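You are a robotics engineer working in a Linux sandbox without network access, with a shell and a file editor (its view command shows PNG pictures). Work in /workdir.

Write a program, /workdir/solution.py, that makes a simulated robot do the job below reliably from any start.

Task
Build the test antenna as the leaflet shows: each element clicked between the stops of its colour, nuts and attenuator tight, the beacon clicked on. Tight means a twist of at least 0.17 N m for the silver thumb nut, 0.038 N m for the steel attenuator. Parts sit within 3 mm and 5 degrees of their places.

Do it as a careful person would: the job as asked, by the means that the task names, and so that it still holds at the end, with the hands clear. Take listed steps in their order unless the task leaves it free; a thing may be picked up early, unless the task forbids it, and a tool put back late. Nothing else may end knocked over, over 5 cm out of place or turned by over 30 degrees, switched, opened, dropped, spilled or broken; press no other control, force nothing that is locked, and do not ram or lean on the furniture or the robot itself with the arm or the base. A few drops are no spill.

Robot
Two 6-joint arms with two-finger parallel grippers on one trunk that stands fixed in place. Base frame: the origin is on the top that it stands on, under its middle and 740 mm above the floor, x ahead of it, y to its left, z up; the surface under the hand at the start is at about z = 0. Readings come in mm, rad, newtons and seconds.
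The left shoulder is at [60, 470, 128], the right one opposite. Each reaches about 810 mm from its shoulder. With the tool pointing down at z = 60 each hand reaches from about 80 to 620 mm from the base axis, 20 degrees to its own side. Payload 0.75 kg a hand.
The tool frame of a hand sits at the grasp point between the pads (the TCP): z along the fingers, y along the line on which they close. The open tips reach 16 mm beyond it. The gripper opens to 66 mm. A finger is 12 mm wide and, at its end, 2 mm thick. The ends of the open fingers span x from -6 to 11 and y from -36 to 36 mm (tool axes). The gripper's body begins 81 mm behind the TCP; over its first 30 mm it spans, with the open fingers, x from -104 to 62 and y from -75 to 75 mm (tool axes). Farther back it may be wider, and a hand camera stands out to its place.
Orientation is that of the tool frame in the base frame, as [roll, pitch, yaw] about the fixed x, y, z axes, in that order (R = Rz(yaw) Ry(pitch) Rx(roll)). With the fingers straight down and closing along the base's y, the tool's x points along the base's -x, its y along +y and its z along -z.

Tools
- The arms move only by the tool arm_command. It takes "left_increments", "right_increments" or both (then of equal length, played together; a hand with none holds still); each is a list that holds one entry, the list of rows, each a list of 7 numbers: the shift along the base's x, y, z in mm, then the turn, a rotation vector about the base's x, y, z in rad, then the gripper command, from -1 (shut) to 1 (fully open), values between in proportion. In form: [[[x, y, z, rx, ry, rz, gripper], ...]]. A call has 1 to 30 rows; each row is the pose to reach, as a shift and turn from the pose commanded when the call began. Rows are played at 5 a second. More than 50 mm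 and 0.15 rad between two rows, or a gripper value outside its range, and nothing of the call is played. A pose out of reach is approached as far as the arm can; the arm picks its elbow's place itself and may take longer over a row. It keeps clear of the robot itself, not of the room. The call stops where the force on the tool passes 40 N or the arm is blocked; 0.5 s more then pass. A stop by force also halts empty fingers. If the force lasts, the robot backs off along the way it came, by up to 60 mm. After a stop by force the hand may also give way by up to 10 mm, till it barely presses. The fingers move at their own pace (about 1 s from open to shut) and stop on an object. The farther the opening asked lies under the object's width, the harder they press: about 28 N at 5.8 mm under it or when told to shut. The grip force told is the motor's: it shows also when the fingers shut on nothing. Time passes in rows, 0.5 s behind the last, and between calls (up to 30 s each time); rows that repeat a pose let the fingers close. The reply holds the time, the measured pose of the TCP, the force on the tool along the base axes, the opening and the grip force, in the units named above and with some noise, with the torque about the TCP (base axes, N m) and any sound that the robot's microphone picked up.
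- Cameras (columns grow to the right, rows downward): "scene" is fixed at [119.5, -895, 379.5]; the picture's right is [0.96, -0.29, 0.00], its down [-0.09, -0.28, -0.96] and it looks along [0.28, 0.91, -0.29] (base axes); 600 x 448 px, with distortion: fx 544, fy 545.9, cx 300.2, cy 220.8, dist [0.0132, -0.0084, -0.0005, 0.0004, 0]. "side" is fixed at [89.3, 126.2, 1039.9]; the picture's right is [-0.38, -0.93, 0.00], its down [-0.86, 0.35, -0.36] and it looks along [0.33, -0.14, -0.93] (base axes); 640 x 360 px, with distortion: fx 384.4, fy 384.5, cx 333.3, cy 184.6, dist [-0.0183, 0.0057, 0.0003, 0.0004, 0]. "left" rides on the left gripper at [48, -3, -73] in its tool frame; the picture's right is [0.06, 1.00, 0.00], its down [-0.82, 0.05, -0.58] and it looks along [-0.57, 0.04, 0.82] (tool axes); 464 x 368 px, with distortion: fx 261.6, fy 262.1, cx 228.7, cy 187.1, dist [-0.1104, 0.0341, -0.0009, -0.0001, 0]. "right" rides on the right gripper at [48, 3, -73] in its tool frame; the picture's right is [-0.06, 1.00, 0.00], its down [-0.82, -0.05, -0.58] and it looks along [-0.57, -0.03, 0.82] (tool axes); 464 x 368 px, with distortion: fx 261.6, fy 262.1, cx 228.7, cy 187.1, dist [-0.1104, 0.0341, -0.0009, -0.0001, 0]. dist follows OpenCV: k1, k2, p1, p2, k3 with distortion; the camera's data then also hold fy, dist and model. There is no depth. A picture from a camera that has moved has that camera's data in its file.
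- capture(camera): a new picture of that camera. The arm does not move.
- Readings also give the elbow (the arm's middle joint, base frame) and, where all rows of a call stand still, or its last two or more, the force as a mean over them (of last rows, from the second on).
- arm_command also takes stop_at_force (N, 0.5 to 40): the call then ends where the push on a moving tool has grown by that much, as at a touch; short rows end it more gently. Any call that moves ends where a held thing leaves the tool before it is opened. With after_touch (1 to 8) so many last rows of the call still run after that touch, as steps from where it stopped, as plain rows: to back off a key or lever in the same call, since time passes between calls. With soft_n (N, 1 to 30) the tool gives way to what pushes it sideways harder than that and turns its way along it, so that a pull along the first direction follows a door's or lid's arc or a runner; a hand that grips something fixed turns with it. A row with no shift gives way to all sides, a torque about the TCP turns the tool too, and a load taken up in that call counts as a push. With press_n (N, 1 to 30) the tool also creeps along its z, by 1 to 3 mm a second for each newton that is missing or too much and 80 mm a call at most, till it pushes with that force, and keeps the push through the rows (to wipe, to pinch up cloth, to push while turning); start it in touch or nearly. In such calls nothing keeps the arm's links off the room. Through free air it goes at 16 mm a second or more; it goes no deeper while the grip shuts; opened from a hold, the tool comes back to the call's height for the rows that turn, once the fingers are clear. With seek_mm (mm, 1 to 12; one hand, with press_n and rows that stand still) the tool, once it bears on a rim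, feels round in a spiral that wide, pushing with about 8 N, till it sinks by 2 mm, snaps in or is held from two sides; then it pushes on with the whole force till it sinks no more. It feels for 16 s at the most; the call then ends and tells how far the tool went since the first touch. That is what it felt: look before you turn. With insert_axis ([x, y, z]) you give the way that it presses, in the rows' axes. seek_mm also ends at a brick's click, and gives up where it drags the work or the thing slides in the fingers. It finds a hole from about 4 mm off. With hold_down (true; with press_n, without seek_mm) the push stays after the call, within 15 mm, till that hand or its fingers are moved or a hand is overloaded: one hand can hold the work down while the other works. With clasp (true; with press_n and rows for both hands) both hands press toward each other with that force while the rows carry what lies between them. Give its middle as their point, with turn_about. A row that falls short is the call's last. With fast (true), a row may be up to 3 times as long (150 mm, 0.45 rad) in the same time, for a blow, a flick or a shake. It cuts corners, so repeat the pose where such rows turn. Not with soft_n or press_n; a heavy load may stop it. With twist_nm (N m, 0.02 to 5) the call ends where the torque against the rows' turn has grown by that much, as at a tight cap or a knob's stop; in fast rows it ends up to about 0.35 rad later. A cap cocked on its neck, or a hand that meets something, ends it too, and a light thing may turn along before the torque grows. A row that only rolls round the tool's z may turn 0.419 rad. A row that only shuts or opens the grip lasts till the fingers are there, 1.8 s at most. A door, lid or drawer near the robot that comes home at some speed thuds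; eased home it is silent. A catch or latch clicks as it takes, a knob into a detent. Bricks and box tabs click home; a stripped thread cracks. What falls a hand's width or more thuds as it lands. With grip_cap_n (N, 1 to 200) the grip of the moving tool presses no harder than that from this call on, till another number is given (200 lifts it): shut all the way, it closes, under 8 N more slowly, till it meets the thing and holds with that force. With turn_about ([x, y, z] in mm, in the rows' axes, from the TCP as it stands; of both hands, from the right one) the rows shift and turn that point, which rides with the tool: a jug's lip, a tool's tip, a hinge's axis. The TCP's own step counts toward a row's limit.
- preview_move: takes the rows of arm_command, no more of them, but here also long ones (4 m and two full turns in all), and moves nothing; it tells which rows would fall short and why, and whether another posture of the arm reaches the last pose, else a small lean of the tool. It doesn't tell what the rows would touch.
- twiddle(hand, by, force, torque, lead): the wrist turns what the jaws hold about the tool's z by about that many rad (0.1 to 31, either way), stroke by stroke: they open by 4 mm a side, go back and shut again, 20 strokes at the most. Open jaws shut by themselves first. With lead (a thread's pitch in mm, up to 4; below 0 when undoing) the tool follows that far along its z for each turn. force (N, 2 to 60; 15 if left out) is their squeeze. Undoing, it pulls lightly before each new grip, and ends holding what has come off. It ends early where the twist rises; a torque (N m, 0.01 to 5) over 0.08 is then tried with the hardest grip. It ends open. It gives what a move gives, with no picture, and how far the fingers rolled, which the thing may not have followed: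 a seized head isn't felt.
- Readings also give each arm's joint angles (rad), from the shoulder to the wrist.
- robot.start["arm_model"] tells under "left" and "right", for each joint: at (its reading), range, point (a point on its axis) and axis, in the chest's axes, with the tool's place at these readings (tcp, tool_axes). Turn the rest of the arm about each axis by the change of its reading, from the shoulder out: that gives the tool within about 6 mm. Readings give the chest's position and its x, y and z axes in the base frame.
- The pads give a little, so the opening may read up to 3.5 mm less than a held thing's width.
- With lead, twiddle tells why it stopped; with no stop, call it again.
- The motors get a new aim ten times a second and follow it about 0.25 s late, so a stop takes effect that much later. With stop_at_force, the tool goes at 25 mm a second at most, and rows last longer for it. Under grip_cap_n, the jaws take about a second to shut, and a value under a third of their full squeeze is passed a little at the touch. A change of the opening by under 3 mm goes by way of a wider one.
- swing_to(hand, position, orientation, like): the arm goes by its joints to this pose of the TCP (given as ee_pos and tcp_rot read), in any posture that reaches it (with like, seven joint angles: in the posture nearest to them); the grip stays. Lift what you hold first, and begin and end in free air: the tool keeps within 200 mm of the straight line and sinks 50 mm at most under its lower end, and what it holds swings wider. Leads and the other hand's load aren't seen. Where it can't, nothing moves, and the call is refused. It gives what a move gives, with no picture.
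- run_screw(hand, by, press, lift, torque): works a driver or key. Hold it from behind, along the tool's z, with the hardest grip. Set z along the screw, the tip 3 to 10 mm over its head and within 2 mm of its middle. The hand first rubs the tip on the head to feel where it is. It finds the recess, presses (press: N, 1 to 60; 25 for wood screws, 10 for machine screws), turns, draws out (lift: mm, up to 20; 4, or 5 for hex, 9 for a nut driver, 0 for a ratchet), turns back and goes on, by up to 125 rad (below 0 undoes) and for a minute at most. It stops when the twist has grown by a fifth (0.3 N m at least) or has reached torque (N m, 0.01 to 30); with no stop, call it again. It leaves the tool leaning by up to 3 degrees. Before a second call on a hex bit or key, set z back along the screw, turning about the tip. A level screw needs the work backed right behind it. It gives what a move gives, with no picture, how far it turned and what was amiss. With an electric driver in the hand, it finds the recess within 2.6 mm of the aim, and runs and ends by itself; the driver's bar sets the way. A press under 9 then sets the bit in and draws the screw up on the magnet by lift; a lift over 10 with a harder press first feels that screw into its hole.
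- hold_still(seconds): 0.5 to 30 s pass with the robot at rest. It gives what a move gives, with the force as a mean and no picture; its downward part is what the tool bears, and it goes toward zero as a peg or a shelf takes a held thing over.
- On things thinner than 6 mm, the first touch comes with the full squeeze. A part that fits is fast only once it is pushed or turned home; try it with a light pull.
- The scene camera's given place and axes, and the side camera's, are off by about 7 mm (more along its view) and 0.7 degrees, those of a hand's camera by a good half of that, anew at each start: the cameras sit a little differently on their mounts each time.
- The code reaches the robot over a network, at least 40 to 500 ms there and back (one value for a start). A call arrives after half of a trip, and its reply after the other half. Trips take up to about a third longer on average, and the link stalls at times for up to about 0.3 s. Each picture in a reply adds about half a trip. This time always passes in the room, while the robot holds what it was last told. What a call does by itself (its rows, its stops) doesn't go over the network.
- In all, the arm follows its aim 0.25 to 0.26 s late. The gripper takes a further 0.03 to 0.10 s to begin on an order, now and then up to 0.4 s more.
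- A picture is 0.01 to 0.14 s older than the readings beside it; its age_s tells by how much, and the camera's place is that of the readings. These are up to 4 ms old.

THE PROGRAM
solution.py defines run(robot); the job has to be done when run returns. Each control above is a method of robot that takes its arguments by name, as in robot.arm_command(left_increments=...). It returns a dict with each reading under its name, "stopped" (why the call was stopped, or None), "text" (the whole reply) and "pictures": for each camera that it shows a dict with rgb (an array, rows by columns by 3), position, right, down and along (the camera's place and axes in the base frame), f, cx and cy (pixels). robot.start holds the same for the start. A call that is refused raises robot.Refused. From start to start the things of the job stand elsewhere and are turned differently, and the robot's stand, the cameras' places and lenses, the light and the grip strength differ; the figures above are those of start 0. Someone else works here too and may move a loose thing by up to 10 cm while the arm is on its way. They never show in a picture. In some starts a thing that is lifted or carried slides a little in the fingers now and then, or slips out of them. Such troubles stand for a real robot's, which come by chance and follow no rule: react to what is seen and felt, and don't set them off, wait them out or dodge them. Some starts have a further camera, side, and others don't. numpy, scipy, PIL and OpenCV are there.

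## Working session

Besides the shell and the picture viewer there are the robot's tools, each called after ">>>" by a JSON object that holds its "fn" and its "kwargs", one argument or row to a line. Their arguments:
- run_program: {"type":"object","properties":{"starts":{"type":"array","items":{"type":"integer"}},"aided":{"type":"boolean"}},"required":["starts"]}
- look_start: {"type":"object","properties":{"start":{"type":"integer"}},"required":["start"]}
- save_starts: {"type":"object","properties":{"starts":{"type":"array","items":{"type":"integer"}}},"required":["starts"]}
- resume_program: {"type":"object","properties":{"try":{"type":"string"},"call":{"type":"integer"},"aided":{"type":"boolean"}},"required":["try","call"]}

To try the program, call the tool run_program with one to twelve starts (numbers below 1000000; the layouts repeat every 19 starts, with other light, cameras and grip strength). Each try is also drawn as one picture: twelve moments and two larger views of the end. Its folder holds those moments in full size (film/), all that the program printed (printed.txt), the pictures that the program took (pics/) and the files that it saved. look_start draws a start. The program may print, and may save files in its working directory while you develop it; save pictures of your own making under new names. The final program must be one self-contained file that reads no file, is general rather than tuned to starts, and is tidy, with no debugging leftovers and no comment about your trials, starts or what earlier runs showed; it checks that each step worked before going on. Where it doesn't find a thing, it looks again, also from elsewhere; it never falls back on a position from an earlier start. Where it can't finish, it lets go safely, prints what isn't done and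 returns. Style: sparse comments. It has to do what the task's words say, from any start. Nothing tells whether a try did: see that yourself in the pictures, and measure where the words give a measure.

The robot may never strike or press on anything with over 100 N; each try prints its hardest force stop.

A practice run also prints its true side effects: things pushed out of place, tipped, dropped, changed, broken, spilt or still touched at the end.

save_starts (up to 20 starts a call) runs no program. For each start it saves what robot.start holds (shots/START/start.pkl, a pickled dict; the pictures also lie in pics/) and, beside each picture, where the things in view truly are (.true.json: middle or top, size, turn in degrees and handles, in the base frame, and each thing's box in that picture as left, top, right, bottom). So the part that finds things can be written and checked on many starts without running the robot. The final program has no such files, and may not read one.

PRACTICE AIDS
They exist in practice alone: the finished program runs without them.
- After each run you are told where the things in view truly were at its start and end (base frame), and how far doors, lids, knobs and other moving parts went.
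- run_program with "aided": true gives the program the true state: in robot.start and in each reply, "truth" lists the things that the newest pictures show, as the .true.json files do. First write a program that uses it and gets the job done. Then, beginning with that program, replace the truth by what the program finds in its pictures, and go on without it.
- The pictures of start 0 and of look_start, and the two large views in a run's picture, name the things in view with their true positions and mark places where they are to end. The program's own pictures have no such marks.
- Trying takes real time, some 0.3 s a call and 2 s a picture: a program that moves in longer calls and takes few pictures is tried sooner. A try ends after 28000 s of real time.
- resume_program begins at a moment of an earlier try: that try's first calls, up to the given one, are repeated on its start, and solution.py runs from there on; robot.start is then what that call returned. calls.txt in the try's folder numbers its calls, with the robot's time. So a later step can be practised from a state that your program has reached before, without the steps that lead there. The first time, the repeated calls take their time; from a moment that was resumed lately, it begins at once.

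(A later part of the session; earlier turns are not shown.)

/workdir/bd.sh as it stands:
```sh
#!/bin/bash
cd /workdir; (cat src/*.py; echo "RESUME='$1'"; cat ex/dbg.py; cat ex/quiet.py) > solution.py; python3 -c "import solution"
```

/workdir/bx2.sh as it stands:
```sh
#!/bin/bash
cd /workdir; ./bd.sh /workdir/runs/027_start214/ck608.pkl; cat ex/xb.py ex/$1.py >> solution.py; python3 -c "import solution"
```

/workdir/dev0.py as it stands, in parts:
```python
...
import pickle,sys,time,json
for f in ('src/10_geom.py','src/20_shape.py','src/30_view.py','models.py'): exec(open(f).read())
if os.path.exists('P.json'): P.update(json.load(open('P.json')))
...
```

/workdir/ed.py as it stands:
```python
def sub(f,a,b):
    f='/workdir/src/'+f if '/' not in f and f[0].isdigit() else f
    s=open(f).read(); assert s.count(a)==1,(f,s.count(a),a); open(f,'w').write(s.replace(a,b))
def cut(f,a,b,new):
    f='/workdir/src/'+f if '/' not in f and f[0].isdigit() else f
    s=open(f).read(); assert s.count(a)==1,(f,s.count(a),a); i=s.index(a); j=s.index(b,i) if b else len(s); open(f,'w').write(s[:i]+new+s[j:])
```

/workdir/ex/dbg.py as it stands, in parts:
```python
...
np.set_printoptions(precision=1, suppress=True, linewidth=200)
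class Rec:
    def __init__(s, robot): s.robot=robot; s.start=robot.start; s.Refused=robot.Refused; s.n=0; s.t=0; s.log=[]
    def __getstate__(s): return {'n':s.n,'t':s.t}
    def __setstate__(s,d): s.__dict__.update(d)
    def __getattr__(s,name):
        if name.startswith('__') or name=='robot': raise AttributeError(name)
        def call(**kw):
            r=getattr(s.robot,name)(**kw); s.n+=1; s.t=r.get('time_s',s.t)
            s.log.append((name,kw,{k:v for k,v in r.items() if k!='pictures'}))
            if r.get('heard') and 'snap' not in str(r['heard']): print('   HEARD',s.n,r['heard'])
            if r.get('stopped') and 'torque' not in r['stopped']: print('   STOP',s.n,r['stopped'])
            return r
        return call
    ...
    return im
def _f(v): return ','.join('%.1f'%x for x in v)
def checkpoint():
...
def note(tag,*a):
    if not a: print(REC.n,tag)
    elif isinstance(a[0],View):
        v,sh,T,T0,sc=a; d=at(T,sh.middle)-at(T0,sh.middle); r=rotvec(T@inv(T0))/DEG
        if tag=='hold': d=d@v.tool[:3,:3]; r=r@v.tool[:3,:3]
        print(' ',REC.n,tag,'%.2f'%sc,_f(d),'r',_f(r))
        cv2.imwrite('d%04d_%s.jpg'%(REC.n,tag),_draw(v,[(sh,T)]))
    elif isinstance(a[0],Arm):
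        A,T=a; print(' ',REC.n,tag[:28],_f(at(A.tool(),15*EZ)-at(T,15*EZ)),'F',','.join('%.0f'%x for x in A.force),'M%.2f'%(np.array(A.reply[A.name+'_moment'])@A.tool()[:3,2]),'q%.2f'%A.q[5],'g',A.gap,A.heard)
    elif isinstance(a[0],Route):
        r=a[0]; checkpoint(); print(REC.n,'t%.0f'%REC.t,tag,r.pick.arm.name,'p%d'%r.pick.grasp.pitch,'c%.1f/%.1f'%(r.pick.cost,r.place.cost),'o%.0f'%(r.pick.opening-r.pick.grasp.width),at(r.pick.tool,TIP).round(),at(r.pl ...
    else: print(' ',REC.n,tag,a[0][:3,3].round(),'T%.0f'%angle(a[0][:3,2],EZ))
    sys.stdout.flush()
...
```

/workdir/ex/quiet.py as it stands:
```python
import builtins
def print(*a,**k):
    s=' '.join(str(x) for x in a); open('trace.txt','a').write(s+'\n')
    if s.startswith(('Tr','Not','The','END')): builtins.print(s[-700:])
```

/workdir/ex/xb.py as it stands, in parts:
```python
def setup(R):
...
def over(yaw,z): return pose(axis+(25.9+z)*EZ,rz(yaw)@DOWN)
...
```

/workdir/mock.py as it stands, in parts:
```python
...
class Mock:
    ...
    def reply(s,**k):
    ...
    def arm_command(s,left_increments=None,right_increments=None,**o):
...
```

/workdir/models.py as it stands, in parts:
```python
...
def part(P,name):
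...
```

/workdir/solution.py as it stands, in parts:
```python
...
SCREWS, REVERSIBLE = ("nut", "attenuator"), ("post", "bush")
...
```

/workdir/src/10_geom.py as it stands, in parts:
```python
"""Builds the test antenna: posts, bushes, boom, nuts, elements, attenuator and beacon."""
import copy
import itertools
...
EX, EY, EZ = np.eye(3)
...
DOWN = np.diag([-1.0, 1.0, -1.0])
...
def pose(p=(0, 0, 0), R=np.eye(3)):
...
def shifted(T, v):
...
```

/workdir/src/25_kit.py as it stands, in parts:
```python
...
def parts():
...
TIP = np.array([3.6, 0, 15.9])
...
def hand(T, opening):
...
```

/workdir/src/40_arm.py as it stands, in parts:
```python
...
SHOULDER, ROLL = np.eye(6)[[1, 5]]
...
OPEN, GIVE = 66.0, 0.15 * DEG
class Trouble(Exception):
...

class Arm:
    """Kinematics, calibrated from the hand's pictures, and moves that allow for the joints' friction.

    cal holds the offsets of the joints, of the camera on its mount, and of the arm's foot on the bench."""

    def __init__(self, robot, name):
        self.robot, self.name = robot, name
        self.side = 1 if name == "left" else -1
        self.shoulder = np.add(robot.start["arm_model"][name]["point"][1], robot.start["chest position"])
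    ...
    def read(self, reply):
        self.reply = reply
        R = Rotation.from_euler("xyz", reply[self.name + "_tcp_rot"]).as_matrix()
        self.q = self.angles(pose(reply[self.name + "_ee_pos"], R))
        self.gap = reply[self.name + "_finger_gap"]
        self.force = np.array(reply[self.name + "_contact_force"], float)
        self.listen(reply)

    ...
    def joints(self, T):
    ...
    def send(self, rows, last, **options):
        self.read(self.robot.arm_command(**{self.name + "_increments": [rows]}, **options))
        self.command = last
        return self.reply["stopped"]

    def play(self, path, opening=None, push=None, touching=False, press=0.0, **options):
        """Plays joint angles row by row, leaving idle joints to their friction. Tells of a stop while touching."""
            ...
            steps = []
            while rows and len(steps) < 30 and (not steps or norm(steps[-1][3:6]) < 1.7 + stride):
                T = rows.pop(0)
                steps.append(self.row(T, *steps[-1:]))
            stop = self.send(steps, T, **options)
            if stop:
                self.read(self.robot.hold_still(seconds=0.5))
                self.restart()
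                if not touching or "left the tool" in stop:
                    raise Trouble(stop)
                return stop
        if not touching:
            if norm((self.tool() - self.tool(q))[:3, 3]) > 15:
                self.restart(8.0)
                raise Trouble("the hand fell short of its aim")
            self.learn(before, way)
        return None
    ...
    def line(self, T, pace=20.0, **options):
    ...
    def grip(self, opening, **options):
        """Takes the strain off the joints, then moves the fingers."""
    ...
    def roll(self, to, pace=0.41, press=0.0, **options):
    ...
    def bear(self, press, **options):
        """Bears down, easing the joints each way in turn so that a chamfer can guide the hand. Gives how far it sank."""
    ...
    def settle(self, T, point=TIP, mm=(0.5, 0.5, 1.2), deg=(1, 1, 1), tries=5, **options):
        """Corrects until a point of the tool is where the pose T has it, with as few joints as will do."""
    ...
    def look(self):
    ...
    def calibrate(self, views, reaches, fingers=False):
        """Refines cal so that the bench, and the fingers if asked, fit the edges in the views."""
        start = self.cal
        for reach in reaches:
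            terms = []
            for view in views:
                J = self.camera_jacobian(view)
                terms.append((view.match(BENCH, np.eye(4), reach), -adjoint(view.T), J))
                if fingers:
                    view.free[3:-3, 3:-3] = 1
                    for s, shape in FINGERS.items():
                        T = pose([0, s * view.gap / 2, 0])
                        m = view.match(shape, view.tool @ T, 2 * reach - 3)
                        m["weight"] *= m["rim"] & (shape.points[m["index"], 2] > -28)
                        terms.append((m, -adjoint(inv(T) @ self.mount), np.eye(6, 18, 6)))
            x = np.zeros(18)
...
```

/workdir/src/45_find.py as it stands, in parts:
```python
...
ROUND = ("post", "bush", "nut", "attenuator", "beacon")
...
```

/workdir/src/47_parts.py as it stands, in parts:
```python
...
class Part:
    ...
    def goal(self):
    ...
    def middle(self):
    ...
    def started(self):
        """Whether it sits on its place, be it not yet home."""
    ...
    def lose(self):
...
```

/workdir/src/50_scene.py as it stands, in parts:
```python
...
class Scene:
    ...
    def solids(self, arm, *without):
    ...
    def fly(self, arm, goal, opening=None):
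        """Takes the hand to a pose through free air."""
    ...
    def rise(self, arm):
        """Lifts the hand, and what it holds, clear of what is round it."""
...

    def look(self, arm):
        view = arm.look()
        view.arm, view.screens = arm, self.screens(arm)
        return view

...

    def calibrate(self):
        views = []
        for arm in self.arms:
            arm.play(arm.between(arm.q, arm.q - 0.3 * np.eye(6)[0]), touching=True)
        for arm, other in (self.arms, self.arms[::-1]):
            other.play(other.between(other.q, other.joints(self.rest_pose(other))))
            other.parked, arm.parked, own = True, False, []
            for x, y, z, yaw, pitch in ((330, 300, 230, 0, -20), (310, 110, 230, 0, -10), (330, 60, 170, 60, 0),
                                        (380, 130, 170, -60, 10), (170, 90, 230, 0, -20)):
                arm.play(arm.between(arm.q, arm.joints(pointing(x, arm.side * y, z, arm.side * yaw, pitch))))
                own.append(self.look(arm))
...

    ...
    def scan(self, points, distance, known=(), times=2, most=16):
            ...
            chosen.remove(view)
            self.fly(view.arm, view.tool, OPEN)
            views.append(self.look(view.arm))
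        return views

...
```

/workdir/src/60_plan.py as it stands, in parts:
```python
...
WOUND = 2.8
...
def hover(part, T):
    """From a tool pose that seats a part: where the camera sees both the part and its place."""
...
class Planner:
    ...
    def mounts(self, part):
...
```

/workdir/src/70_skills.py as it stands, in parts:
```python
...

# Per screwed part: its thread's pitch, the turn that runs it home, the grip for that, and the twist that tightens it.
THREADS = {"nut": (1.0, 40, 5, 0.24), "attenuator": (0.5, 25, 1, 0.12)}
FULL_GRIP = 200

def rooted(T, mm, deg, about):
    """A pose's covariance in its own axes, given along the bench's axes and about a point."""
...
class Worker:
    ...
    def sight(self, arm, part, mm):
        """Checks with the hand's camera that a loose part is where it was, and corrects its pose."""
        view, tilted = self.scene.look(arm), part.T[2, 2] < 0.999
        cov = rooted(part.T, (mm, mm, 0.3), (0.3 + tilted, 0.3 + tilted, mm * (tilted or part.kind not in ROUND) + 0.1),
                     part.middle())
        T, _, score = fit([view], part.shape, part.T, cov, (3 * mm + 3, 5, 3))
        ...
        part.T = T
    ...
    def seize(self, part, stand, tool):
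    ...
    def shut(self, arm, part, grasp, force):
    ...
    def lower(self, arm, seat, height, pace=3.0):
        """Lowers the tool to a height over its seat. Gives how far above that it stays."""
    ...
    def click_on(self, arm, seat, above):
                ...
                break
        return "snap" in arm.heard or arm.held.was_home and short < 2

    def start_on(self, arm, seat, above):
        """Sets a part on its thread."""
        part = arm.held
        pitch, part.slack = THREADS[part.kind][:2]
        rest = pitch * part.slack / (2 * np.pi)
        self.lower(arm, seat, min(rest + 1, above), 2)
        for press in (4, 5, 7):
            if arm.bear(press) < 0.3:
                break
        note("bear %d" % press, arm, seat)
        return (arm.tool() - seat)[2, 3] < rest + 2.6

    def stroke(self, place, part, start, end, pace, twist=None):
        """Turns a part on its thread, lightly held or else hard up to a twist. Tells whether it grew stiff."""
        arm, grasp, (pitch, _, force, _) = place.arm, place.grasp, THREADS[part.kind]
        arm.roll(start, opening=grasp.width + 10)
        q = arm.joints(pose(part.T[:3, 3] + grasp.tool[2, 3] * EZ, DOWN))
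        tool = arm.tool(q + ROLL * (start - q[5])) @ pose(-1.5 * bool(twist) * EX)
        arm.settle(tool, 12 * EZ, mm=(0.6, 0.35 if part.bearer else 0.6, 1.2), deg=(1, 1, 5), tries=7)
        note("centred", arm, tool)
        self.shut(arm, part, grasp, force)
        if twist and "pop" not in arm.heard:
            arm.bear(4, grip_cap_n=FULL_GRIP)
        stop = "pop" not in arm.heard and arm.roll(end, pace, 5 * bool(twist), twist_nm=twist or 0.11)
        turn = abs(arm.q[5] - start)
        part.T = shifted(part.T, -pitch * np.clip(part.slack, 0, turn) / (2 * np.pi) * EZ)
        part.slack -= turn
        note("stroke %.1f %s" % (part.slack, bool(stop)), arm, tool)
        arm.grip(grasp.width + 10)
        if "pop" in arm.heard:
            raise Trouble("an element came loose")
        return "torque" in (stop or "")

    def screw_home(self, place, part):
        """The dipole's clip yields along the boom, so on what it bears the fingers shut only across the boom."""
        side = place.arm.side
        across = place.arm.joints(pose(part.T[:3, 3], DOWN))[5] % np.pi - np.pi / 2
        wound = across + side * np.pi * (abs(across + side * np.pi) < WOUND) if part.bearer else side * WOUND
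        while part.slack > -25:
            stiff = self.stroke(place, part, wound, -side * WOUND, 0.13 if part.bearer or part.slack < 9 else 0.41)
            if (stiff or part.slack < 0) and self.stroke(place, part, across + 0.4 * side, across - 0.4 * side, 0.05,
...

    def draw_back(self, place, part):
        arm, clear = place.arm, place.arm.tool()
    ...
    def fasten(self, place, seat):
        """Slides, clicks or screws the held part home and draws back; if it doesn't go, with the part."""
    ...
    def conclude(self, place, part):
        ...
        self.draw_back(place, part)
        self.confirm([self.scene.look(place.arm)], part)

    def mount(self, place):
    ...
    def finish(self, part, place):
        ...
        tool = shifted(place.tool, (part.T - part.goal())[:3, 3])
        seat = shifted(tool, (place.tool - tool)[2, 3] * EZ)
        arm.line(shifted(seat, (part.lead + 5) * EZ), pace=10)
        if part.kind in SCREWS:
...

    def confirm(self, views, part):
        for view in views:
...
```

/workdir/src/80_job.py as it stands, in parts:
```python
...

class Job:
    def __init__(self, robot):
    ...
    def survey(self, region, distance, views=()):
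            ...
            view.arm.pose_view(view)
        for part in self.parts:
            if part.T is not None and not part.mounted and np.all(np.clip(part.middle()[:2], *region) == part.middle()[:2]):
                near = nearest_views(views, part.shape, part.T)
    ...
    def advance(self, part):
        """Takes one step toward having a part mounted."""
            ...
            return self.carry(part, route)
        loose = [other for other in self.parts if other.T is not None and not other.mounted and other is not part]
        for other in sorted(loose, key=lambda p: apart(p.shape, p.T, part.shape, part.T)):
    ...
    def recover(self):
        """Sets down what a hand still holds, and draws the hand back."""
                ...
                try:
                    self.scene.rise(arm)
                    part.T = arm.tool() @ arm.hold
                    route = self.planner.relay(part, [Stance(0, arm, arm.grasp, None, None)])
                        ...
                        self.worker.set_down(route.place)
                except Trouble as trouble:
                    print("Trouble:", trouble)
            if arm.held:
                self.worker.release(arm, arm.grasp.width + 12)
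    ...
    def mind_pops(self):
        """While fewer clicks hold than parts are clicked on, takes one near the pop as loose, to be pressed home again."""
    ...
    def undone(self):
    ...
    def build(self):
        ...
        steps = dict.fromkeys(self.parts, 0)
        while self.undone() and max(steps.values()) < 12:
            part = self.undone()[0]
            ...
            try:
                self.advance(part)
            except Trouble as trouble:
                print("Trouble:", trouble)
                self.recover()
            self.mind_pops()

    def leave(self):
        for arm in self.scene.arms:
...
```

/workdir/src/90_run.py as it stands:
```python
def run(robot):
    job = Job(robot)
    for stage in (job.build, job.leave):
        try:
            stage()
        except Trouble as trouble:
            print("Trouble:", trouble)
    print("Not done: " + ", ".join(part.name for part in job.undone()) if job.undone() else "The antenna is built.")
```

```bash
cd /workdir; python3 - <<'E'
from ed import *
f='70_skills.py'
cut(f,'# Per screwed part:','FULL_GRIP','''# Per screwed part: the turn (rad) that runs it home, the fingertips' height and grip for that, and the final twist.
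Thread = namedtuple("Thread", "pitch turn height grip twist")
THREADS = {"nut": Thread(1.0, 38.5, 4.5, 5, 0.24), "attenuator": Thread(0.5, 24.3, 14.5, 1, 0.12)}
''')
cut(f,'    def start_on(','    def draw_back(self','''    def start_on(self, arm, seat, above):
        thread = THREADS[arm.held.kind]
        arm.held.slack, rest = thread.turn, thread.pitch * thread.turn / (2 * np.pi)
        self.lower(arm, seat, min(rest + 1.5, above), 2)
        for press in (4, 5, 7):
            if arm.bear(press) < 0.3:
                break
        note("bear %d" % press, arm, seat)
        return (arm.tool() - seat)[2, 3] < rest + 2.8

    def stroke(self, place, part, start, turn, hard):
        """Turns a part down its thread, from the given roll of the hand. Tells what stopped it."""
        arm, opening, thread = place.arm, place.grasp.width + 10, THREADS[part.kind]
        height = part.goal()[2, 3] + thread.pitch * max(part.slack, 0) / (2 * np.pi) + thread.height + TIP[2]
        arm.roll(start, opening=opening)
        q = arm.joints(pose((*part.T[:2, 3], height), DOWN))
        tool = arm.tool(q + ROLL * (start - q[5])) @ pose(-1.2 * hard * EX)
        arm.settle(tool, 14 * EZ, mm=(0.6, 0.35 if part.bearer else 0.6, 1.2), deg=(1, 1, 5), tries=7)
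        note("centred", arm, tool)
        self.shut(arm, part, place.grasp, thread.grip)
        if hard and "pop" not in arm.heard:
            arm.bear(4, grip_cap_n=FULL_GRIP)
        pace, press = (0.05, 5) if hard else (0.13, 2) if part.bearer else (0.41, 0)
        stop = "pop" not in arm.heard and arm.roll(start - arm.side * turn, pace, press,
                                                   twist_nm=thread.twist if hard else 0.11)
        part.slack -= abs(arm.q[5] - start)
        note("stroke %.1f %s" % (part.slack, bool(stop)), arm, tool)
        arm.grip(opening)
        if "pop" in arm.heard:
            raise Trouble("an element came loose")
        return stop or ""

    def screw_home(self, place, part):
        """The dipole's clip lets go along the boom, so on what it bears the fingers shut only across the boom."""
        arm, side = place.arm, place.arm.side
        across = arm.joints(pose(part.T[:3, 3], DOWN))[5] % np.pi - np.pi / 2
        wound = across + side * np.pi * (abs(across + side * np.pi) < WOUND) if part.bearer else side * WOUND
        while part.slack > -20:
            if part.slack < 1.5 or self.stroke(place, part, wound, min(WOUND + side * wound, part.slack - 1), False):
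                if "torque" in self.stroke(place, part, across + 0.5 * side, 1.3, True):
                    return arm.roll(arm.joints(place.tool)[5], opening=place.opening)
        part.slack = 0
        part.lose()
        raise Trouble(f"the {part.name} doesn't get tight")

''')
sub(f,'''        view, tilted = self.scene.look(arm), part.T[2, 2] < 0.999
''','''        view, tilted = self.scene.look(arm, part), part.T[2, 2] < 0.999
''')
sub(f,'''        cov = rooted(part.T, (mm, mm, 0.3), (0.3 + tilted, 0.3 + tilted, mm * (tilted or part.kind not in ROUND) + 0.1),
                     part.middle())''','''        deg = (0.3 + tilted, 0.3 + tilted, 0.1 + mm * (tilted or part.kind not in ROUND))
        cov = rooted(part.T, (mm, mm, 0.3 + part.started()), deg, part.middle())''')
sub(f,'self.confirm([self.scene.look(place.arm)], part)','self.confirm([self.scene.look(place.arm, part)], part)')
sub(f,'''        for view in views:
            view.screens = [solid for solid in self.scene.screens(view.arm) if solid[1] is not part.T]
''','')
f='50_scene.py'
cut(f,'    def look(self, arm):','    def calibrate(self)','''    def look(self, arm, subject=None):
        view = arm.look()
        view.arm, view.screens = arm, self.screens(arm, subject)
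        return view

    def screens(self, arm, subject=None):
        return self.solids(arm, subject, *self.loose())[:-1]

    def loose(self):
        return [part for part in self.parts if part.T is not None and not part.started()]

''')
f='80_job.py'
sub(f,'''        for part in self.parts:
            if part.T is not None and not part.mounted and np.all(''','''        for part in scene.loose():
            if np.all(''')
sub(f,'''[other for other in self.parts if other.T is not None and not other.mounted and other is not part]''','''[other for other in self.scene.loose() if other is not part]''')
sub('40_arm.py','if not touching or "left the tool" in stop:','if not touching or self.held and "left the tool" in stop:')
E
cat > ex/x10.py <<'E'
def _run(R):
    setup(R); A.grip(30); A.line(over(100,25),pace=5)
    P.T=shifted(P.goal(),2.5*EZ); P.slack=23.2
    J.build(); J.leave(); print('The end',[p.name for p in J.undone()])
E
sed -i 's/max(steps.values()) < 12/max(steps.values()) < PATIENCE/; s/^class Job:/PATIENCE = 12\n\n\nclass Job:/' src/80_job.py; echo "PATIENCE=5" >> ex/x10.py; ./bx2.sh x10
```

```text
(no output)
```

>>> {"fn": "resume_program", "kwargs": {
  "try": "027_start214",
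  "call": 629,
  "aided": true
}}

```text
start 214: the program ran to its end; ended at 1469 s after 158 calls; force stops 0; side effects: none; picture: runs/040_start214/film.png
truly, at the start (base frame, mm): aluminium boom middle [273.0, -10.0, 24.0], turned -90.0 degrees; black post middle [626.0, 288.0, 23.0], turned -82.0 degrees; cream bush middle [472.0, 168.0, 14.0], turned -106.0 degrees; black post middle [466.0, -300.0, 31.0], turned 178.0 degrees; cream bush middle [150.0, -213.0, 6.0], turned 148.0 degrees; silver thumb nut middle [312.0, 144.0, 15.0], turned -1.0 degrees; silver thumb nut middle [305.0, -256.0, 15.0], turned 76.0 degrees; black reflector middle [177.0, -287.0, 16.0], turned -173.0 degrees; white dipole middle [499.0, 260.0, 20.0], turned -13.0 degrees; brown director middle [389.0, -351.0, 24.0], turned 36.0 degrees; red director middle [190.0, 338.0, 16.0], turned -171.0 degrees; orange director middle [496.0, -124.0, 16.0], turned -168.0 degrees; yellow director middle [185.0, 208.0, 16.0], turned -39.0 degrees; green director middle [166.0, -154.0, 16.0], turned 165.0 degrees; blue director middle [240.0, 293.0, 24.0], turned -106.0 degrees; purple director middle [182.0, 126.0, 16.0], turned 167.0 degrees
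truly, at the end (base frame, mm): aluminium boom middle [365.0, -9.0, 89.0], turned -90.0 degrees; black post middle [367.0, 166.0, 45.0], turned 8.0 degrees; cream bush middle [366.0, 166.0, 74.0], turned -169.0 degrees; black post middle [366.0, -185.0, 45.0], turned 55.0 degrees; cream bush middle [366.0, -186.0, 74.0], turned -138.0 degrees; silver thumb nut middle [366.0, 166.0, 102.0], turned 71.0 degrees; silver thumb nut middle [366.0, -186.0, 102.0], turned 180.0 degrees; black reflector middle [365.0, 129.0, 102.0], turned -91.0 degrees; white dipole middle [365.0, 93.0, 105.0], turned 90.0 degrees; brown director middle [365.0, 55.0, 102.0], turned 91.0 degrees; red director middle [365.0, 21.0, 102.0], turned 91.0 degrees; orange director middle [365.0, -13.0, 102.0], turned -89.0 degrees; yellow director middle [365.0, -47.0, 102.0], turned -90.0 degrees; green director middle [365.0, -81.0, 102.0], turned -90.0 degrees; blue director middle [365.0, -115.0, 102.0], turned 89.0 degrees; purple director middle [365.0, -149.0, 102.0], turned 88.0 degrees
Trouble: an element came loose
The end []
END real 484 calls 787 t1469 cpu 11
```

```bash
cd /workdir; cat runs/040*/trace.txt | cut -c1-130 | head -120
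```

```text
  634 sight 0.65 0.2,0.7,-0.3 r -0.1,0.0,-0.0
  642 centred -0.3,0.3,-0.5 F 9,-11,2 M-0.02 q2.43 g 23.4 
  645 stroke 18.0 False -0.4,0.2,-3.6 F -3,4,0 M-0.01 q-2.80 g 13.5 
  655 centred 0.4,-0.7,0.8 F 1,-2,-1 M-0.01 q2.43 g 23.6 
  658 stroke 12.8 False 0.5,-0.2,-1.3 F -5,6,1 M-0.06 q-2.79 g 13.4 
  665 centred 0.2,0.2,0.3 F 5,-6,1 M0.04 q2.43 g 23.3 
  668 stroke 7.5 False 0.1,-0.1,-1.7 F -1,1,3 M-0.01 q-2.80 g 13.3 
  672 centred 0.4,-0.2,-0.7 F 2,-3,-0 M0.00 q2.43 g 23.3 
  675 stroke 2.3 False 1.2,-0.6,-3.7 F 2,-4,4 M0.01 q-2.79 g 13.7 
  680 centred -0.0,0.0,0.7 F 8,-11,1 M0.00 q2.43 g 23.3 
  682 stroke 1.0 False 1.5,0.7,-1.2 F -3,3,-0 M-0.03 q1.10 g 14.0 
  691 centred 0.1,0.3,0.5 F 1,-2,-0 M0.00 q-0.22 g 23.7 
  694 stroke -0.3 False -1.8,-0.4,-1.2 F -0,-1,10 M-0.20 q-1.50 g 12.5 
  698 centred 0.0,0.3,0.7 F 2,-3,2 M0.00 q-0.21 g 23.4 
   HEARD 701 pop
  701 stroke -1.6 False 0.6,0.9,-1.9 F -1,1,6 M-0.12 q-1.51 g 12.6 pop
Trouble: an element came loose
  705 sight 0.73 0.6,0.1,1.2 r -0.0,-0.3,-1.7
  712 grip -0.1,0.3,1.9 F 1,-1,-0 M0.02 q-2.28 g 20.8 pop
  713 lower 2 0.1,0.2,3.2 F 6,-7,-0 M-0.01 q-2.28 g 20.8 
  714 bear 4 0.0,0.6,2.9 F -4,5,4 M-0.02 q-2.28 g 20.8 snap
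  717 confirm 0.84 0.6,0.7,0.3 r 0.3,-0.4,0.2
  719 sight 0.63 0.3,0.2,-2.2 r -0.0,0.2,-0.0
  726 centred -0.1,-0.2,-0.5 F 4,-5,1 M0.01 q-0.22 g 23.6 
  729 stroke -2.9 False -1.4,0.2,-3.0 F 4,-4,13 M-0.13 q-1.51 g 12.4 
  738 centred 0.3,-0.5,0.0 F 6,-6,2 M0.03 q-0.22 g 23.1 
  742 stroke -3.2 True -0.6,-0.4,-0.5 F -0,2,1 M0.06 q-0.52 g 12.2 
  746 confirm 0.77 0.4,0.6,-0.5 r -0.1,-0.3,-0.1
746 t1381 carry beacon False right p0 c0.5/0.4 o18 [451. -60.  27.] [249.  41.  27.]
  751 sight 0.73 -0.7,-0.1,0.4 r -0.1,-0.3,-0.0
  753 sight 0.77 0.1,0.0,0.4 r -0.0,-0.2,0.0
  756 grip -0.2,0.4,0.3 F -4,-4,0 M0.00 q-2.31 g 20.4 snap
  760 hold 0.94 0.0,0.0,0.3 r 0.1,0.3,-0.0
  762 down 0.1,0.3,0.3 F 2,4,13 M0.02 q-2.10 g 20.4 snap
  765 sight 0.80 0.2,0.5,0.2 r -0.0,-0.3,0.0
765 t1422 carry beacon True left p0 c0.4/0.4 o18 [249.  42.  27.] [365. 102. 165.]
  769 sight 0.82 0.2,0.3,0.1 r 0.2,-0.3,-0.0
  771 sight 0.80 0.2,0.3,0.6 r 0.0,-0.1,0.0
  774 grip 0.1,0.7,0.2 F -1,3,0 M-0.02 q-1.80 g 20.5 
  777 hold 0.94 -0.4,0.1,-0.3 r -0.8,-0.0,0.1
  777 aim 0.66 1.0,0.0,0.1 r -0.0,-0.0,-0.0
  779 over 0.1,-0.1,10.9 F -7,7,-4 M0.00 q-2.28 g 20.5 
  780 lower 2 1.0,-0.1,6.0 F 8,-11,6 M0.05 q-2.28 g 20.5 
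  781 bear 4 0.3,0.1,1.1 F -2,2,2 M0.02 q-2.28 g 20.5 
  782 bear 7 0.1,0.2,-0.2 F -2,2,8 M-0.03 q-2.28 g 20.5 snap
  785 confirm 0.95 1.2,0.5,0.9 r -0.1,-1.0,0.0
The end []
END real 484 calls 787 t1469 cpu 11
```

```bash
cd /workdir; python3 - <<'E'
from ed import *
f='70_skills.py'
sub(f,'14.5, 1, 0.12)','14.5, 1, 0.1)')
cut(f,'    def stroke(','    def draw_back(self','''    def regrip(self, place, part, roll, pad):
        """Takes a light hold of a part on its thread, with the hand rolled so and the part that far in on the pads."""
        arm, thread = place.arm, THREADS[part.kind]
        height = part.goal()[2, 3] + thread.pitch * max(part.slack, 0) / (2 * np.pi) + thread.height + TIP[2]
        arm.roll(roll, opening=place.grasp.width + 10)
        q = arm.joints(pose((*part.T[:2, 3], height), DOWN))
        tool = arm.tool(q + ROLL * (roll - q[5])) @ pose(-pad * EX)
        arm.settle(tool, 14 * EZ, mm=(0.6, 0.35 if part.bearer else 0.6, 1.2), deg=(1, 1, 5), tries=7)
        note("centred", arm, tool)
        self.shut(arm, part, place.grasp, thread.grip)

    def turn(self, arm, part, by, pace, press, twist):
        start = arm.q[5]
        stop = "pop" not in arm.heard and arm.roll(start - arm.side * by, pace, press, twist_nm=twist)
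        part.slack -= abs(arm.q[5] - start)
        note("turn %.1f %s" % (part.slack, bool(stop)), arm, pose(part.T[:3, 3] + (THREADS[part.kind].height + 16) * EZ, DOWN))
        if "pop" in arm.heard:
            raise Trouble("an element came loose")
        return stop or ""

    def run_down(self, place, part, roll):
        """One light stroke. Tells whether something stopped it."""
        arm = place.arm
        self.regrip(place, part, roll, 0)
        by = min(WOUND + arm.side * roll, part.slack - 1)
        stop = self.turn(arm, part, by, *((0.13, 2) if part.bearer else (0.41, 0)), 0.11)
        arm.grip(place.grasp.width + 10)
        return bool(stop)

    def tighten(self, place, part, roll):
        """One short, hard stroke. Tight is a stop by the twist, or fingers that keep slipping just short of it."""
        arm, twist, stiff = place.arm, THREADS[part.kind].twist, 0
        self.regrip(place, part, roll + 0.5 * arm.side, 1.2)
        arm.bear(4, grip_cap_n=FULL_GRIP)
        while stiff < 2 and (stiff or arm.side * (roll - arm.q[5]) < 0.7):
            stop = self.turn(arm, part, 0.22, 0.05, 4, twist)
            if stop and "torque" not in stop:
                raise Trouble(stop)
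            stiff = 2 if stop else (stiff + 1) * (arm.twist > twist - 0.025)
        arm.grip(place.grasp.width + 10)
        return stiff == 2

    def screw_home(self, place, part):
        """The dipole's clip lets go along the boom, so on what it bears the fingers shut only across the boom."""
        arm, side = place.arm, place.arm.side
        across = arm.joints(pose(part.T[:3, 3], DOWN))[5] % np.pi - np.pi / 2
        wound = across + side * np.pi * (abs(across + side * np.pi) < WOUND) if part.bearer else side * WOUND
        for _ in range(30):
            if (part.slack < 1.5 or self.run_down(place, part, wound)) and self.tighten(place, part, across):
                return arm.roll(arm.joints(place.tool)[5], opening=place.opening)
        part.lose()
        raise Trouble(f"the {part.name} doesn't get tight")

''')
sub(f,'was_home and short < 2','was_home and short < 3')
cut(f,'        seat = shifted(tool, (place.tool - tool)[2, 3] * EZ)\n','    def confirm','''        drop = (place.tool - tool)[2, 3] * EZ
        arm.line(shifted(tool, drop + (part.lead + 5) * EZ), pace=10)
        if part.kind in SCREWS:
            arm.line(tool, pace=6)
            arm.heard = ""
            return self.conclude(place, part)
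        self.seize(part, place, tool)
        self.fasten(place, shifted(arm.tool(), drop))
        return part.mounted or self.mount(place)

''')
f='40_arm.py'
sub(f,'''        self.force = np.array(reply[self.name + "_contact_force"], float)
''','''        self.twist = -R[:, 2] @ reply[self.name + "_moment"]
''')
sub(f,'''        self.read(self.robot.arm_command(**{self.name + "_increments": [rows]}, **options))
''','''        try:
            self.read(self.robot.arm_command(**{self.name + "_increments": [rows]}, **options))
        except self.robot.Refused as refusal:
            raise Trouble(refusal) from refusal
''')
sub('ex/dbg.py',"for x in A.force)","for x in A.reply[A.name+'_contact_force'])")
sub('ex/dbg.py',"def _f(v)","Arm.force=property(lambda s:np.array(s.reply[s.name+'_contact_force']))\ndef _f(v)")
sub('50_scene.py','''            self.fly(view.arm, view.tool, OPEN)
            views.append(self.look(view.arm))
''','''            with reporting():
                self.fly(view.arm, view.tool, OPEN)
                views.append(self.look(view.arm))
''')
sub(f,'''class Arm:''','''@contextlib.contextmanager
def reporting():
    try:
        yield
    except Trouble as trouble:
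        print("Trouble:", trouble)


class Arm:''')
sub('10_geom.py','import copy','import contextlib\nimport copy')
f='80_job.py'
sub(f,'''                try:
                    self.scene.rise(arm)''','''                with reporting():
                    self.scene.rise(arm)''')
sub(f,'''                except Trouble as trouble:
                    print("Trouble:", trouble)
            if arm.held:''','''            if arm.held:''')
cut(f,'''            try:
                self.advance(part)''','            self.mind_pops()','''            try:
                self.advance(part)
            except Trouble as trouble:
                print("Trouble:", trouble)
                with reporting():
                    self.recover()
''')
cut('90_run.py','        try:','    print("Not done','''        with reporting():
            stage()
''')
E
cat > bf.sh <<'E'
#!/bin/bash
cd /workdir; cat src/*.py | grep -v '^ *note(' > solution.py; python3 -c "import solution"; python3 -m pyflakes solution.py 2>/dev/null; awk 'length>125{print FILENAME": "FNR": "length}' solution.py; wc -l solution.py
E
chmod +x bf.sh; ./bf.sh; ./bd.sh; nproc; cat mock.py | head -40
```

```text
solution.py: 1486: 129
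1879 solution.py
2
from dev import *
def faces(sh):
    if not hasattr(sh,'_f'):
        sh._f=[]
        for k,V in enumerate(sh.solids):
            a=sh.first[k]; b=sh.first[k+1] if k+1<len(sh.first) else len(sh.planes)
            for pl in sh.planes[a:b]:
                P=V[abs(V@pl[:3]+pl[3])<.02]
                if len(P)<3: continue
                c=P.mean(0); u=unit(P[0]-c); w=np.cross(pl[:3],u); sh._f.append((P[np.argsort(np.arctan2((P-c)@w,(P-c)@u))],pl[:3].astype(float),sh.material[k]))
    return sh._f
class Mock:
    class Refused(Exception): pass
    def __init__(s,layout,parts=None,seed=0):
        s.rng=np.random.default_rng(seed); s.start=pickle.load(open(f'/workdir/shots/{layout}/start.pkl','rb')); s.y0=Y0[layout%19]
        s.A={n:Arm(s,n) for n in ('left','right')}; s.t=0; s.n=0; s.pics=0; s.bumps=[]
        for A in s.A.values(): A.adopt(np.r_[s.rng.normal(0,1,6)*DEG*[.3,.3,.3,1.5,1.5,1.5],np.zeros(6),0,-s.y0,0,0,0,0]); A.cap=200
        s.parts=parts if parts is not None else []
        p=s.start['pictures']['left']; v=View(p,np.eye(4),185); s.lens=p
        uv=np.stack(np.meshgrid(np.arange(464),np.arange(368)),-1).reshape(-1,2); d=v.rays(uv); s.map=(d[:,:2]/d[:,2:]*520+[560,450]).reshape(368,464,2).astype('f4')
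    def render(s,C,items):
        im=np.full((900,1120,3),170,'u1'); iz=np.zeros((900,1120),'f4'); Ci=inv(C)
        for sh,T in items:
            M=Ci@T; m=at(M,sh.middle)
            if sh.radius<100 and (m[2]<-sh.radius or max(abs(m[:2]))-2*sh.radius>1.1*m[2]): continue
            for P,n,mat in faces(sh):
                X=at(M,P); nc=M[:3,:3]@n; d=nc@X[0]
                if d>=-1e-3 or X[:,2].max()<10: continue
                if X[:,2].min()<10:
                    Y=[]
                    for a,b in zip(X,np.roll(X,-1,0)):
                        if a[2]>=10: Y.append(a)
                        if (a[2]>=10)!=(b[2]>=10): Y.append(a+(b-a)*(10-a[2])/(b[2]-a[2]))
                    X=np.array(Y)
                uv=X[:,:2]/X[:,2:]*520+[560,450]; lo=np.maximum(np.floor(uv.min(0)),0).astype(int); hi=np.minimum(np.ceil(uv.max(0))+1,[1120,900]).astype(int)
                if (hi<=lo).any(): continue
                x=np.arange(lo[0],hi[0],dtype='f4')[None]; y=np.arange(lo[1],hi[1],dtype='f4')[:,None]
                if (hi-lo).prod()>40000: k=np.zeros((hi-lo)[::-1],'u1'); cv2.fillConvexPoly(k,((uv-lo)*4).round().astype('i4'),1,8,2); k=k>0
                else:
                    k=True; c=uv.mean(0)
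```

View /workdir/runs/040_start214/film.png

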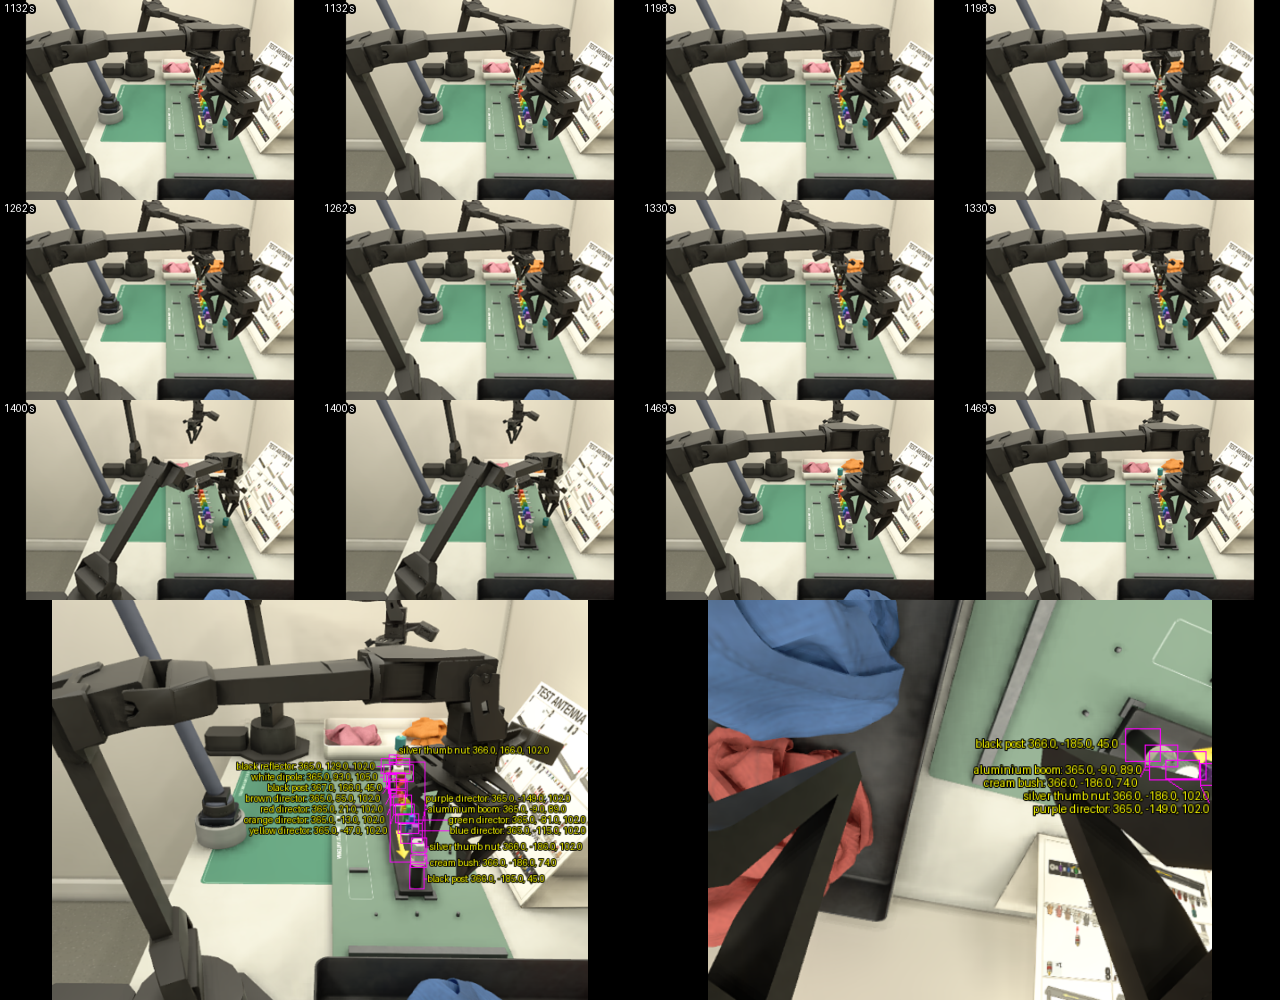

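```bash
cd /workdir; cat > ex/x12.py <<'E'
def _run(R):
    setup(R); A.grip(30); A.line(over(100,40),pace=5)
    P.T=shifted(P.goal(),2.5*EZ); P.slack=23.2
    N=S.parts[5]; pl=J.planner.mounts(N)[0]
    S.fly(A,hover(N,pl.tool),pl.opening); W.sight(A,N,1.5); A.line(shifted(pl.tool,14*EZ)); A.line(pl.tool,pace=5)
    def sweep(d,n):
        o=[]
        for k in range(n):
            s=A.roll(A.q[5]-d,.05,4); o.append('%.2f:%.2f'%(A.q[5],A.twist))
        print(*o,A.gap,A.heard)
    W.regrip(pl,N,0,1.2); A.bear(4,grip_cap_n=200); sweep(-.07,12); sweep(.07,18); sweep(-.07,14); A.grip(34)
    print(W.tighten(pl,N,-.6)); W.regrip(pl,N,-.6,1.2); A.bear(4,grip_cap_n=200); sweep(-.07,14); A.grip(34)
E
./bx2.sh x12
```

```text
(no output)
```

>>> {"fn": "resume_program", "kwargs": {
  "try": "027_start214",
  "call": 629,
  "aided": true
}}

```text
start 214: the program ran to its end; ended at 1281 s after 84 calls; force stops 0; side effects: none; picture: runs/041_start214/film.png
truly, at the start (base frame, mm): aluminium boom middle [273.0, -10.0, 24.0], turned -90.0 degrees; black post middle [626.0, 288.0, 23.0], turned -82.0 degrees; cream bush middle [472.0, 168.0, 14.0], turned -106.0 degrees; black post middle [466.0, -300.0, 31.0], turned 178.0 degrees; cream bush middle [150.0, -213.0, 6.0], turned 148.0 degrees; silver thumb nut middle [312.0, 144.0, 15.0], turned -1.0 degrees; silver thumb nut middle [305.0, -256.0, 15.0], turned 76.0 degrees; black reflector middle [177.0, -287.0, 16.0], turned -173.0 degrees; white dipole middle [499.0, 260.0, 20.0], turned -13.0 degrees; brown director middle [389.0, -351.0, 24.0], turned 36.0 degrees; red director middle [190.0, 338.0, 16.0], turned -171.0 degrees; orange director middle [496.0, -124.0, 16.0], turned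 -168.0 degrees; yellow director middle [185.0, 208.0, 16.0], turned -39.0 degrees; green director middle [166.0, -154.0, 16.0], turned 165.0 degrees; blue director middle [240.0, 293.0, 24.0], turned -106.0 degrees; purple director middle [182.0, 126.0, 16.0], turned 167.0 degrees
truly, at the end (base frame, mm): aluminium boom middle [365.0, -10.0, 89.0], turned -90.0 degrees; black post middle [367.0, 166.0, 45.0], turned 8.0 degrees; cream bush middle [366.0, 166.0, 74.0], turned -169.0 degrees; black post middle [366.0, -186.0, 45.0], turned 55.0 degrees; cream bush middle [366.0, -187.0, 74.0], turned -138.0 degrees; silver thumb nut middle [366.0, 166.0, 102.0], turned 86.0 degrees; silver thumb nut middle [366.0, -186.0, 102.0], turned 180.0 degrees; black reflector middle [366.0, 128.0, 102.0], turned -91.0 degrees; white dipole middle [366.0, 92.0, 106.0], turned 90.0 degrees; brown director middle [365.0, 54.0, 102.0], turned 91.0 degrees; red director middle [365.0, 20.0, 102.0], turned 91.0 degrees; orange director middle [365.0, -14.0, 102.0], turned -89.0 degrees; yellow director middle [365.0, -48.0, 102.0], turned -90.0 degrees; green director middle [365.0, -82.0, 102.0], turned -90.0 degrees; blue director middle [365.0, -116.0, 102.0], turned 89.0 degrees; purple director middle [365.0, -150.0, 102.0], turned 88.0 degrees
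True
END real 405 calls 713 t1281 cpu 2
```

```bash
cd /workdir; cat runs/041*/trace.txt | cut -c1-260 | head -60
```

```text
  634 sight 0.78 0.0,0.9,1.3 r 0.3,-0.0,0.0
  638 centred 0.1,-0.4,0.6 F -4,4,-2 M-0.03 q0.00 g 34.4 
0.06:-0.20 0.12:-0.19 0.18:-0.15 0.25:-0.17 0.32:-0.11 0.38:-0.13 0.45:-0.09 0.52:-0.09 0.58:-0.05 0.66:-0.06 0.73:-0.08 0.80:-0.02 22.4 
0.73:0.01 0.67:0.05 0.61:0.05 0.54:0.07 0.48:0.07 0.41:0.06 0.35:0.10 0.29:0.13 0.23:0.15 0.18:0.20 0.12:0.22 0.07:0.25 0.02:0.28 -0.03:0.34 -0.07:0.32 -0.11:0.38 -0.15:0.42 -0.19:0.46 22.5 
-0.14:-0.36 -0.08:-0.30 -0.03:-0.28 0.03:-0.24 0.09:-0.26 0.15:-0.20 0.21:-0.19 0.27:-0.17 0.34:-0.14 0.40:-0.13 0.47:-0.12 0.54:-0.04 0.60:-0.07 0.67:-0.09 22.5 
  688 centred -0.6,-0.1,-0.8 F 7,-8,1 M-0.04 q-0.10 g 34.2 
  691 turn -0.2 False 0.3,-0.6,-2.5 F -4,5,5 M-0.11 q-0.32 g 22.4 
  692 turn -0.4 False 0.3,-0.8,-2.5 F -6,5,4 M-0.15 q-0.53 g 22.4 
  693 turn -0.6 False 0.3,-0.8,-2.6 F -3,2,7 M-0.24 q-0.73 g 22.4 
  694 turn -0.8 False 0.3,-0.9,-2.7 F -1,-0,10 M-0.39 q-0.92 g 22.4 
True
  696 centred 0.3,0.4,-0.9 F -1,0,-1 M0.04 q-0.61 g 33.9 
-0.54:-0.29 -0.48:-0.25 -0.42:-0.20 -0.35:-0.12 -0.28:-0.05 -0.20:-0.02 -0.13:-0.03 -0.07:-0.22 -0.01:-0.30 0.05:-0.23 0.11:-0.20 0.17:-0.20 0.23:-0.19 0.30:-0.17 22.2 
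END real 405 calls 713 t1281 cpu 2
```

```bash
cd /workdir; python3 - <<'E'
from ed import *
f='70_skills.py'
sub(f,'4.5, 5, 0.24)','4.5, 5, 0.22)')
sub(f,'14.5, 1, 0.1)','14.5, 1, 0.08)')
cut(f,'    def turn(self','    def screw_home(self','''    def turn(self, arm, part, by, pace, press, **options):
        start = arm.q[5]
        stop = "pop" not in arm.heard and arm.roll(start - arm.side * by, pace, press, **options)
        part.slack -= abs(arm.q[5] - start)
        note("turn %.1f %s" % (part.slack, bool(stop)), arm, pose(part.T[:3, 3] + (THREADS[part.kind].height + 16) * EZ, DOWN))
        if "pop" in arm.heard:
            raise Trouble("an element came loose")
        return stop

    def run_down(self, place, part, roll):
        """One light stroke. Tells whether something stopped it."""
        arm = place.arm
        self.regrip(place, part, roll, 0)
        pace, press = (0.13, 2) if part.bearer else (0.41, 0)
        stop = self.turn(arm, part, min(WOUND + arm.side * roll, part.slack - 1), pace, press, twist_nm=0.11)
        arm.grip(place.grasp.width + 10)
        return bool(stop)

    def tighten(self, place, part, roll):
        """One hard stroke in small steps, until two readings in a row, or a very high one, show the twist."""
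        arm, twist, proof = place.arm, THREADS[part.kind].twist, 0
        self.regrip(place, part, roll + 0.5 * arm.side, 1.2)
        arm.bear(4, grip_cap_n=FULL_GRIP)
        while proof < 1.8 * twist and (proof or arm.side * (roll - arm.q[5]) < 0.7):
            if self.turn(arm, part, 0.15, 0.055, 4):
                raise Trouble(f"the fingers lost the {part.name}")
            proof = proof + arm.twist if arm.twist > twist else 0
        arm.grip(place.grasp.width + 10)
        return proof > 0

''')
E
./bd.sh; for d in runs/0[12][0-9]_start*; do n=$(ls -d ${d%%_*}_* | wc -l); if [ $n -gt 3 ]; then echo $d $(stat -c %y $d/solution.py | cut -c12-19) $(ls -tr $d/pics | head -1 | xargs -I{} stat -c %y $d/pics/{} | cut -c12-19) $(stat -c %y $d/film.png | cut -c12-19) $(wc -l < $d/calls.txt); fi; done | tail -24
```

```text
runs/023_start190 15:25:52 00:00:00 00:00:00 71
runs/023_start191 15:26:17 00:00:00 00:00:00 66
runs/023_start192 15:26:38 00:00:00 00:00:00 67
runs/023_start193 15:25:51 00:00:00 00:00:00 63
runs/023_start194 15:25:51 00:00:00 00:00:00 70
runs/023_start195 15:26:37 00:00:00 00:00:00 59
runs/023_start196 15:26:14 00:00:00 00:00:00 71
runs/023_start197 15:25:54 00:00:00 00:00:00 64
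runs/023_start198 15:26:15 00:00:00 00:00:00 65
runs/023_start199 15:26:14 00:00:00 00:00:00 71
runs/024_start200 15:30:53 00:00:00 00:00:00 60
runs/024_start201 15:31:31 00:00:00 00:00:00 67
runs/024_start202 15:30:56 00:00:00 00:00:00 72
runs/024_start203 15:31:13 00:00:00 00:00:00 63
runs/024_start204 15:30:53 00:00:00 00:00:00 61
runs/024_start205 15:31:12 00:00:00 00:00:00 67
runs/024_start206 15:30:54 00:00:00 00:00:00 73
runs/024_start207 15:31:15 00:00:00 00:00:00 40
runs/024_start208 15:31:12 00:00:00 00:00:00 60
```

```bash
cd /workdir; python3 - <<'E'
from ed import *
sub('ex/dbg.py',"        def call(**kw):\n","        def call(**kw):\n            if time.time()-T00>LIMIT: raise RuntimeError('out of time')\n")
sub('ex/dbg.py',"class Rec:","T00=time.time(); LIMIT=5100\nclass Rec:")
sub('ex/quiet.py',"('Tr','Not','The','END')","('Traceb','Not','The','END')")
sub('ex/quiet.py',"s[-700:]","s[-300:]")
E
./bd.sh
```

```text
(no output)
```

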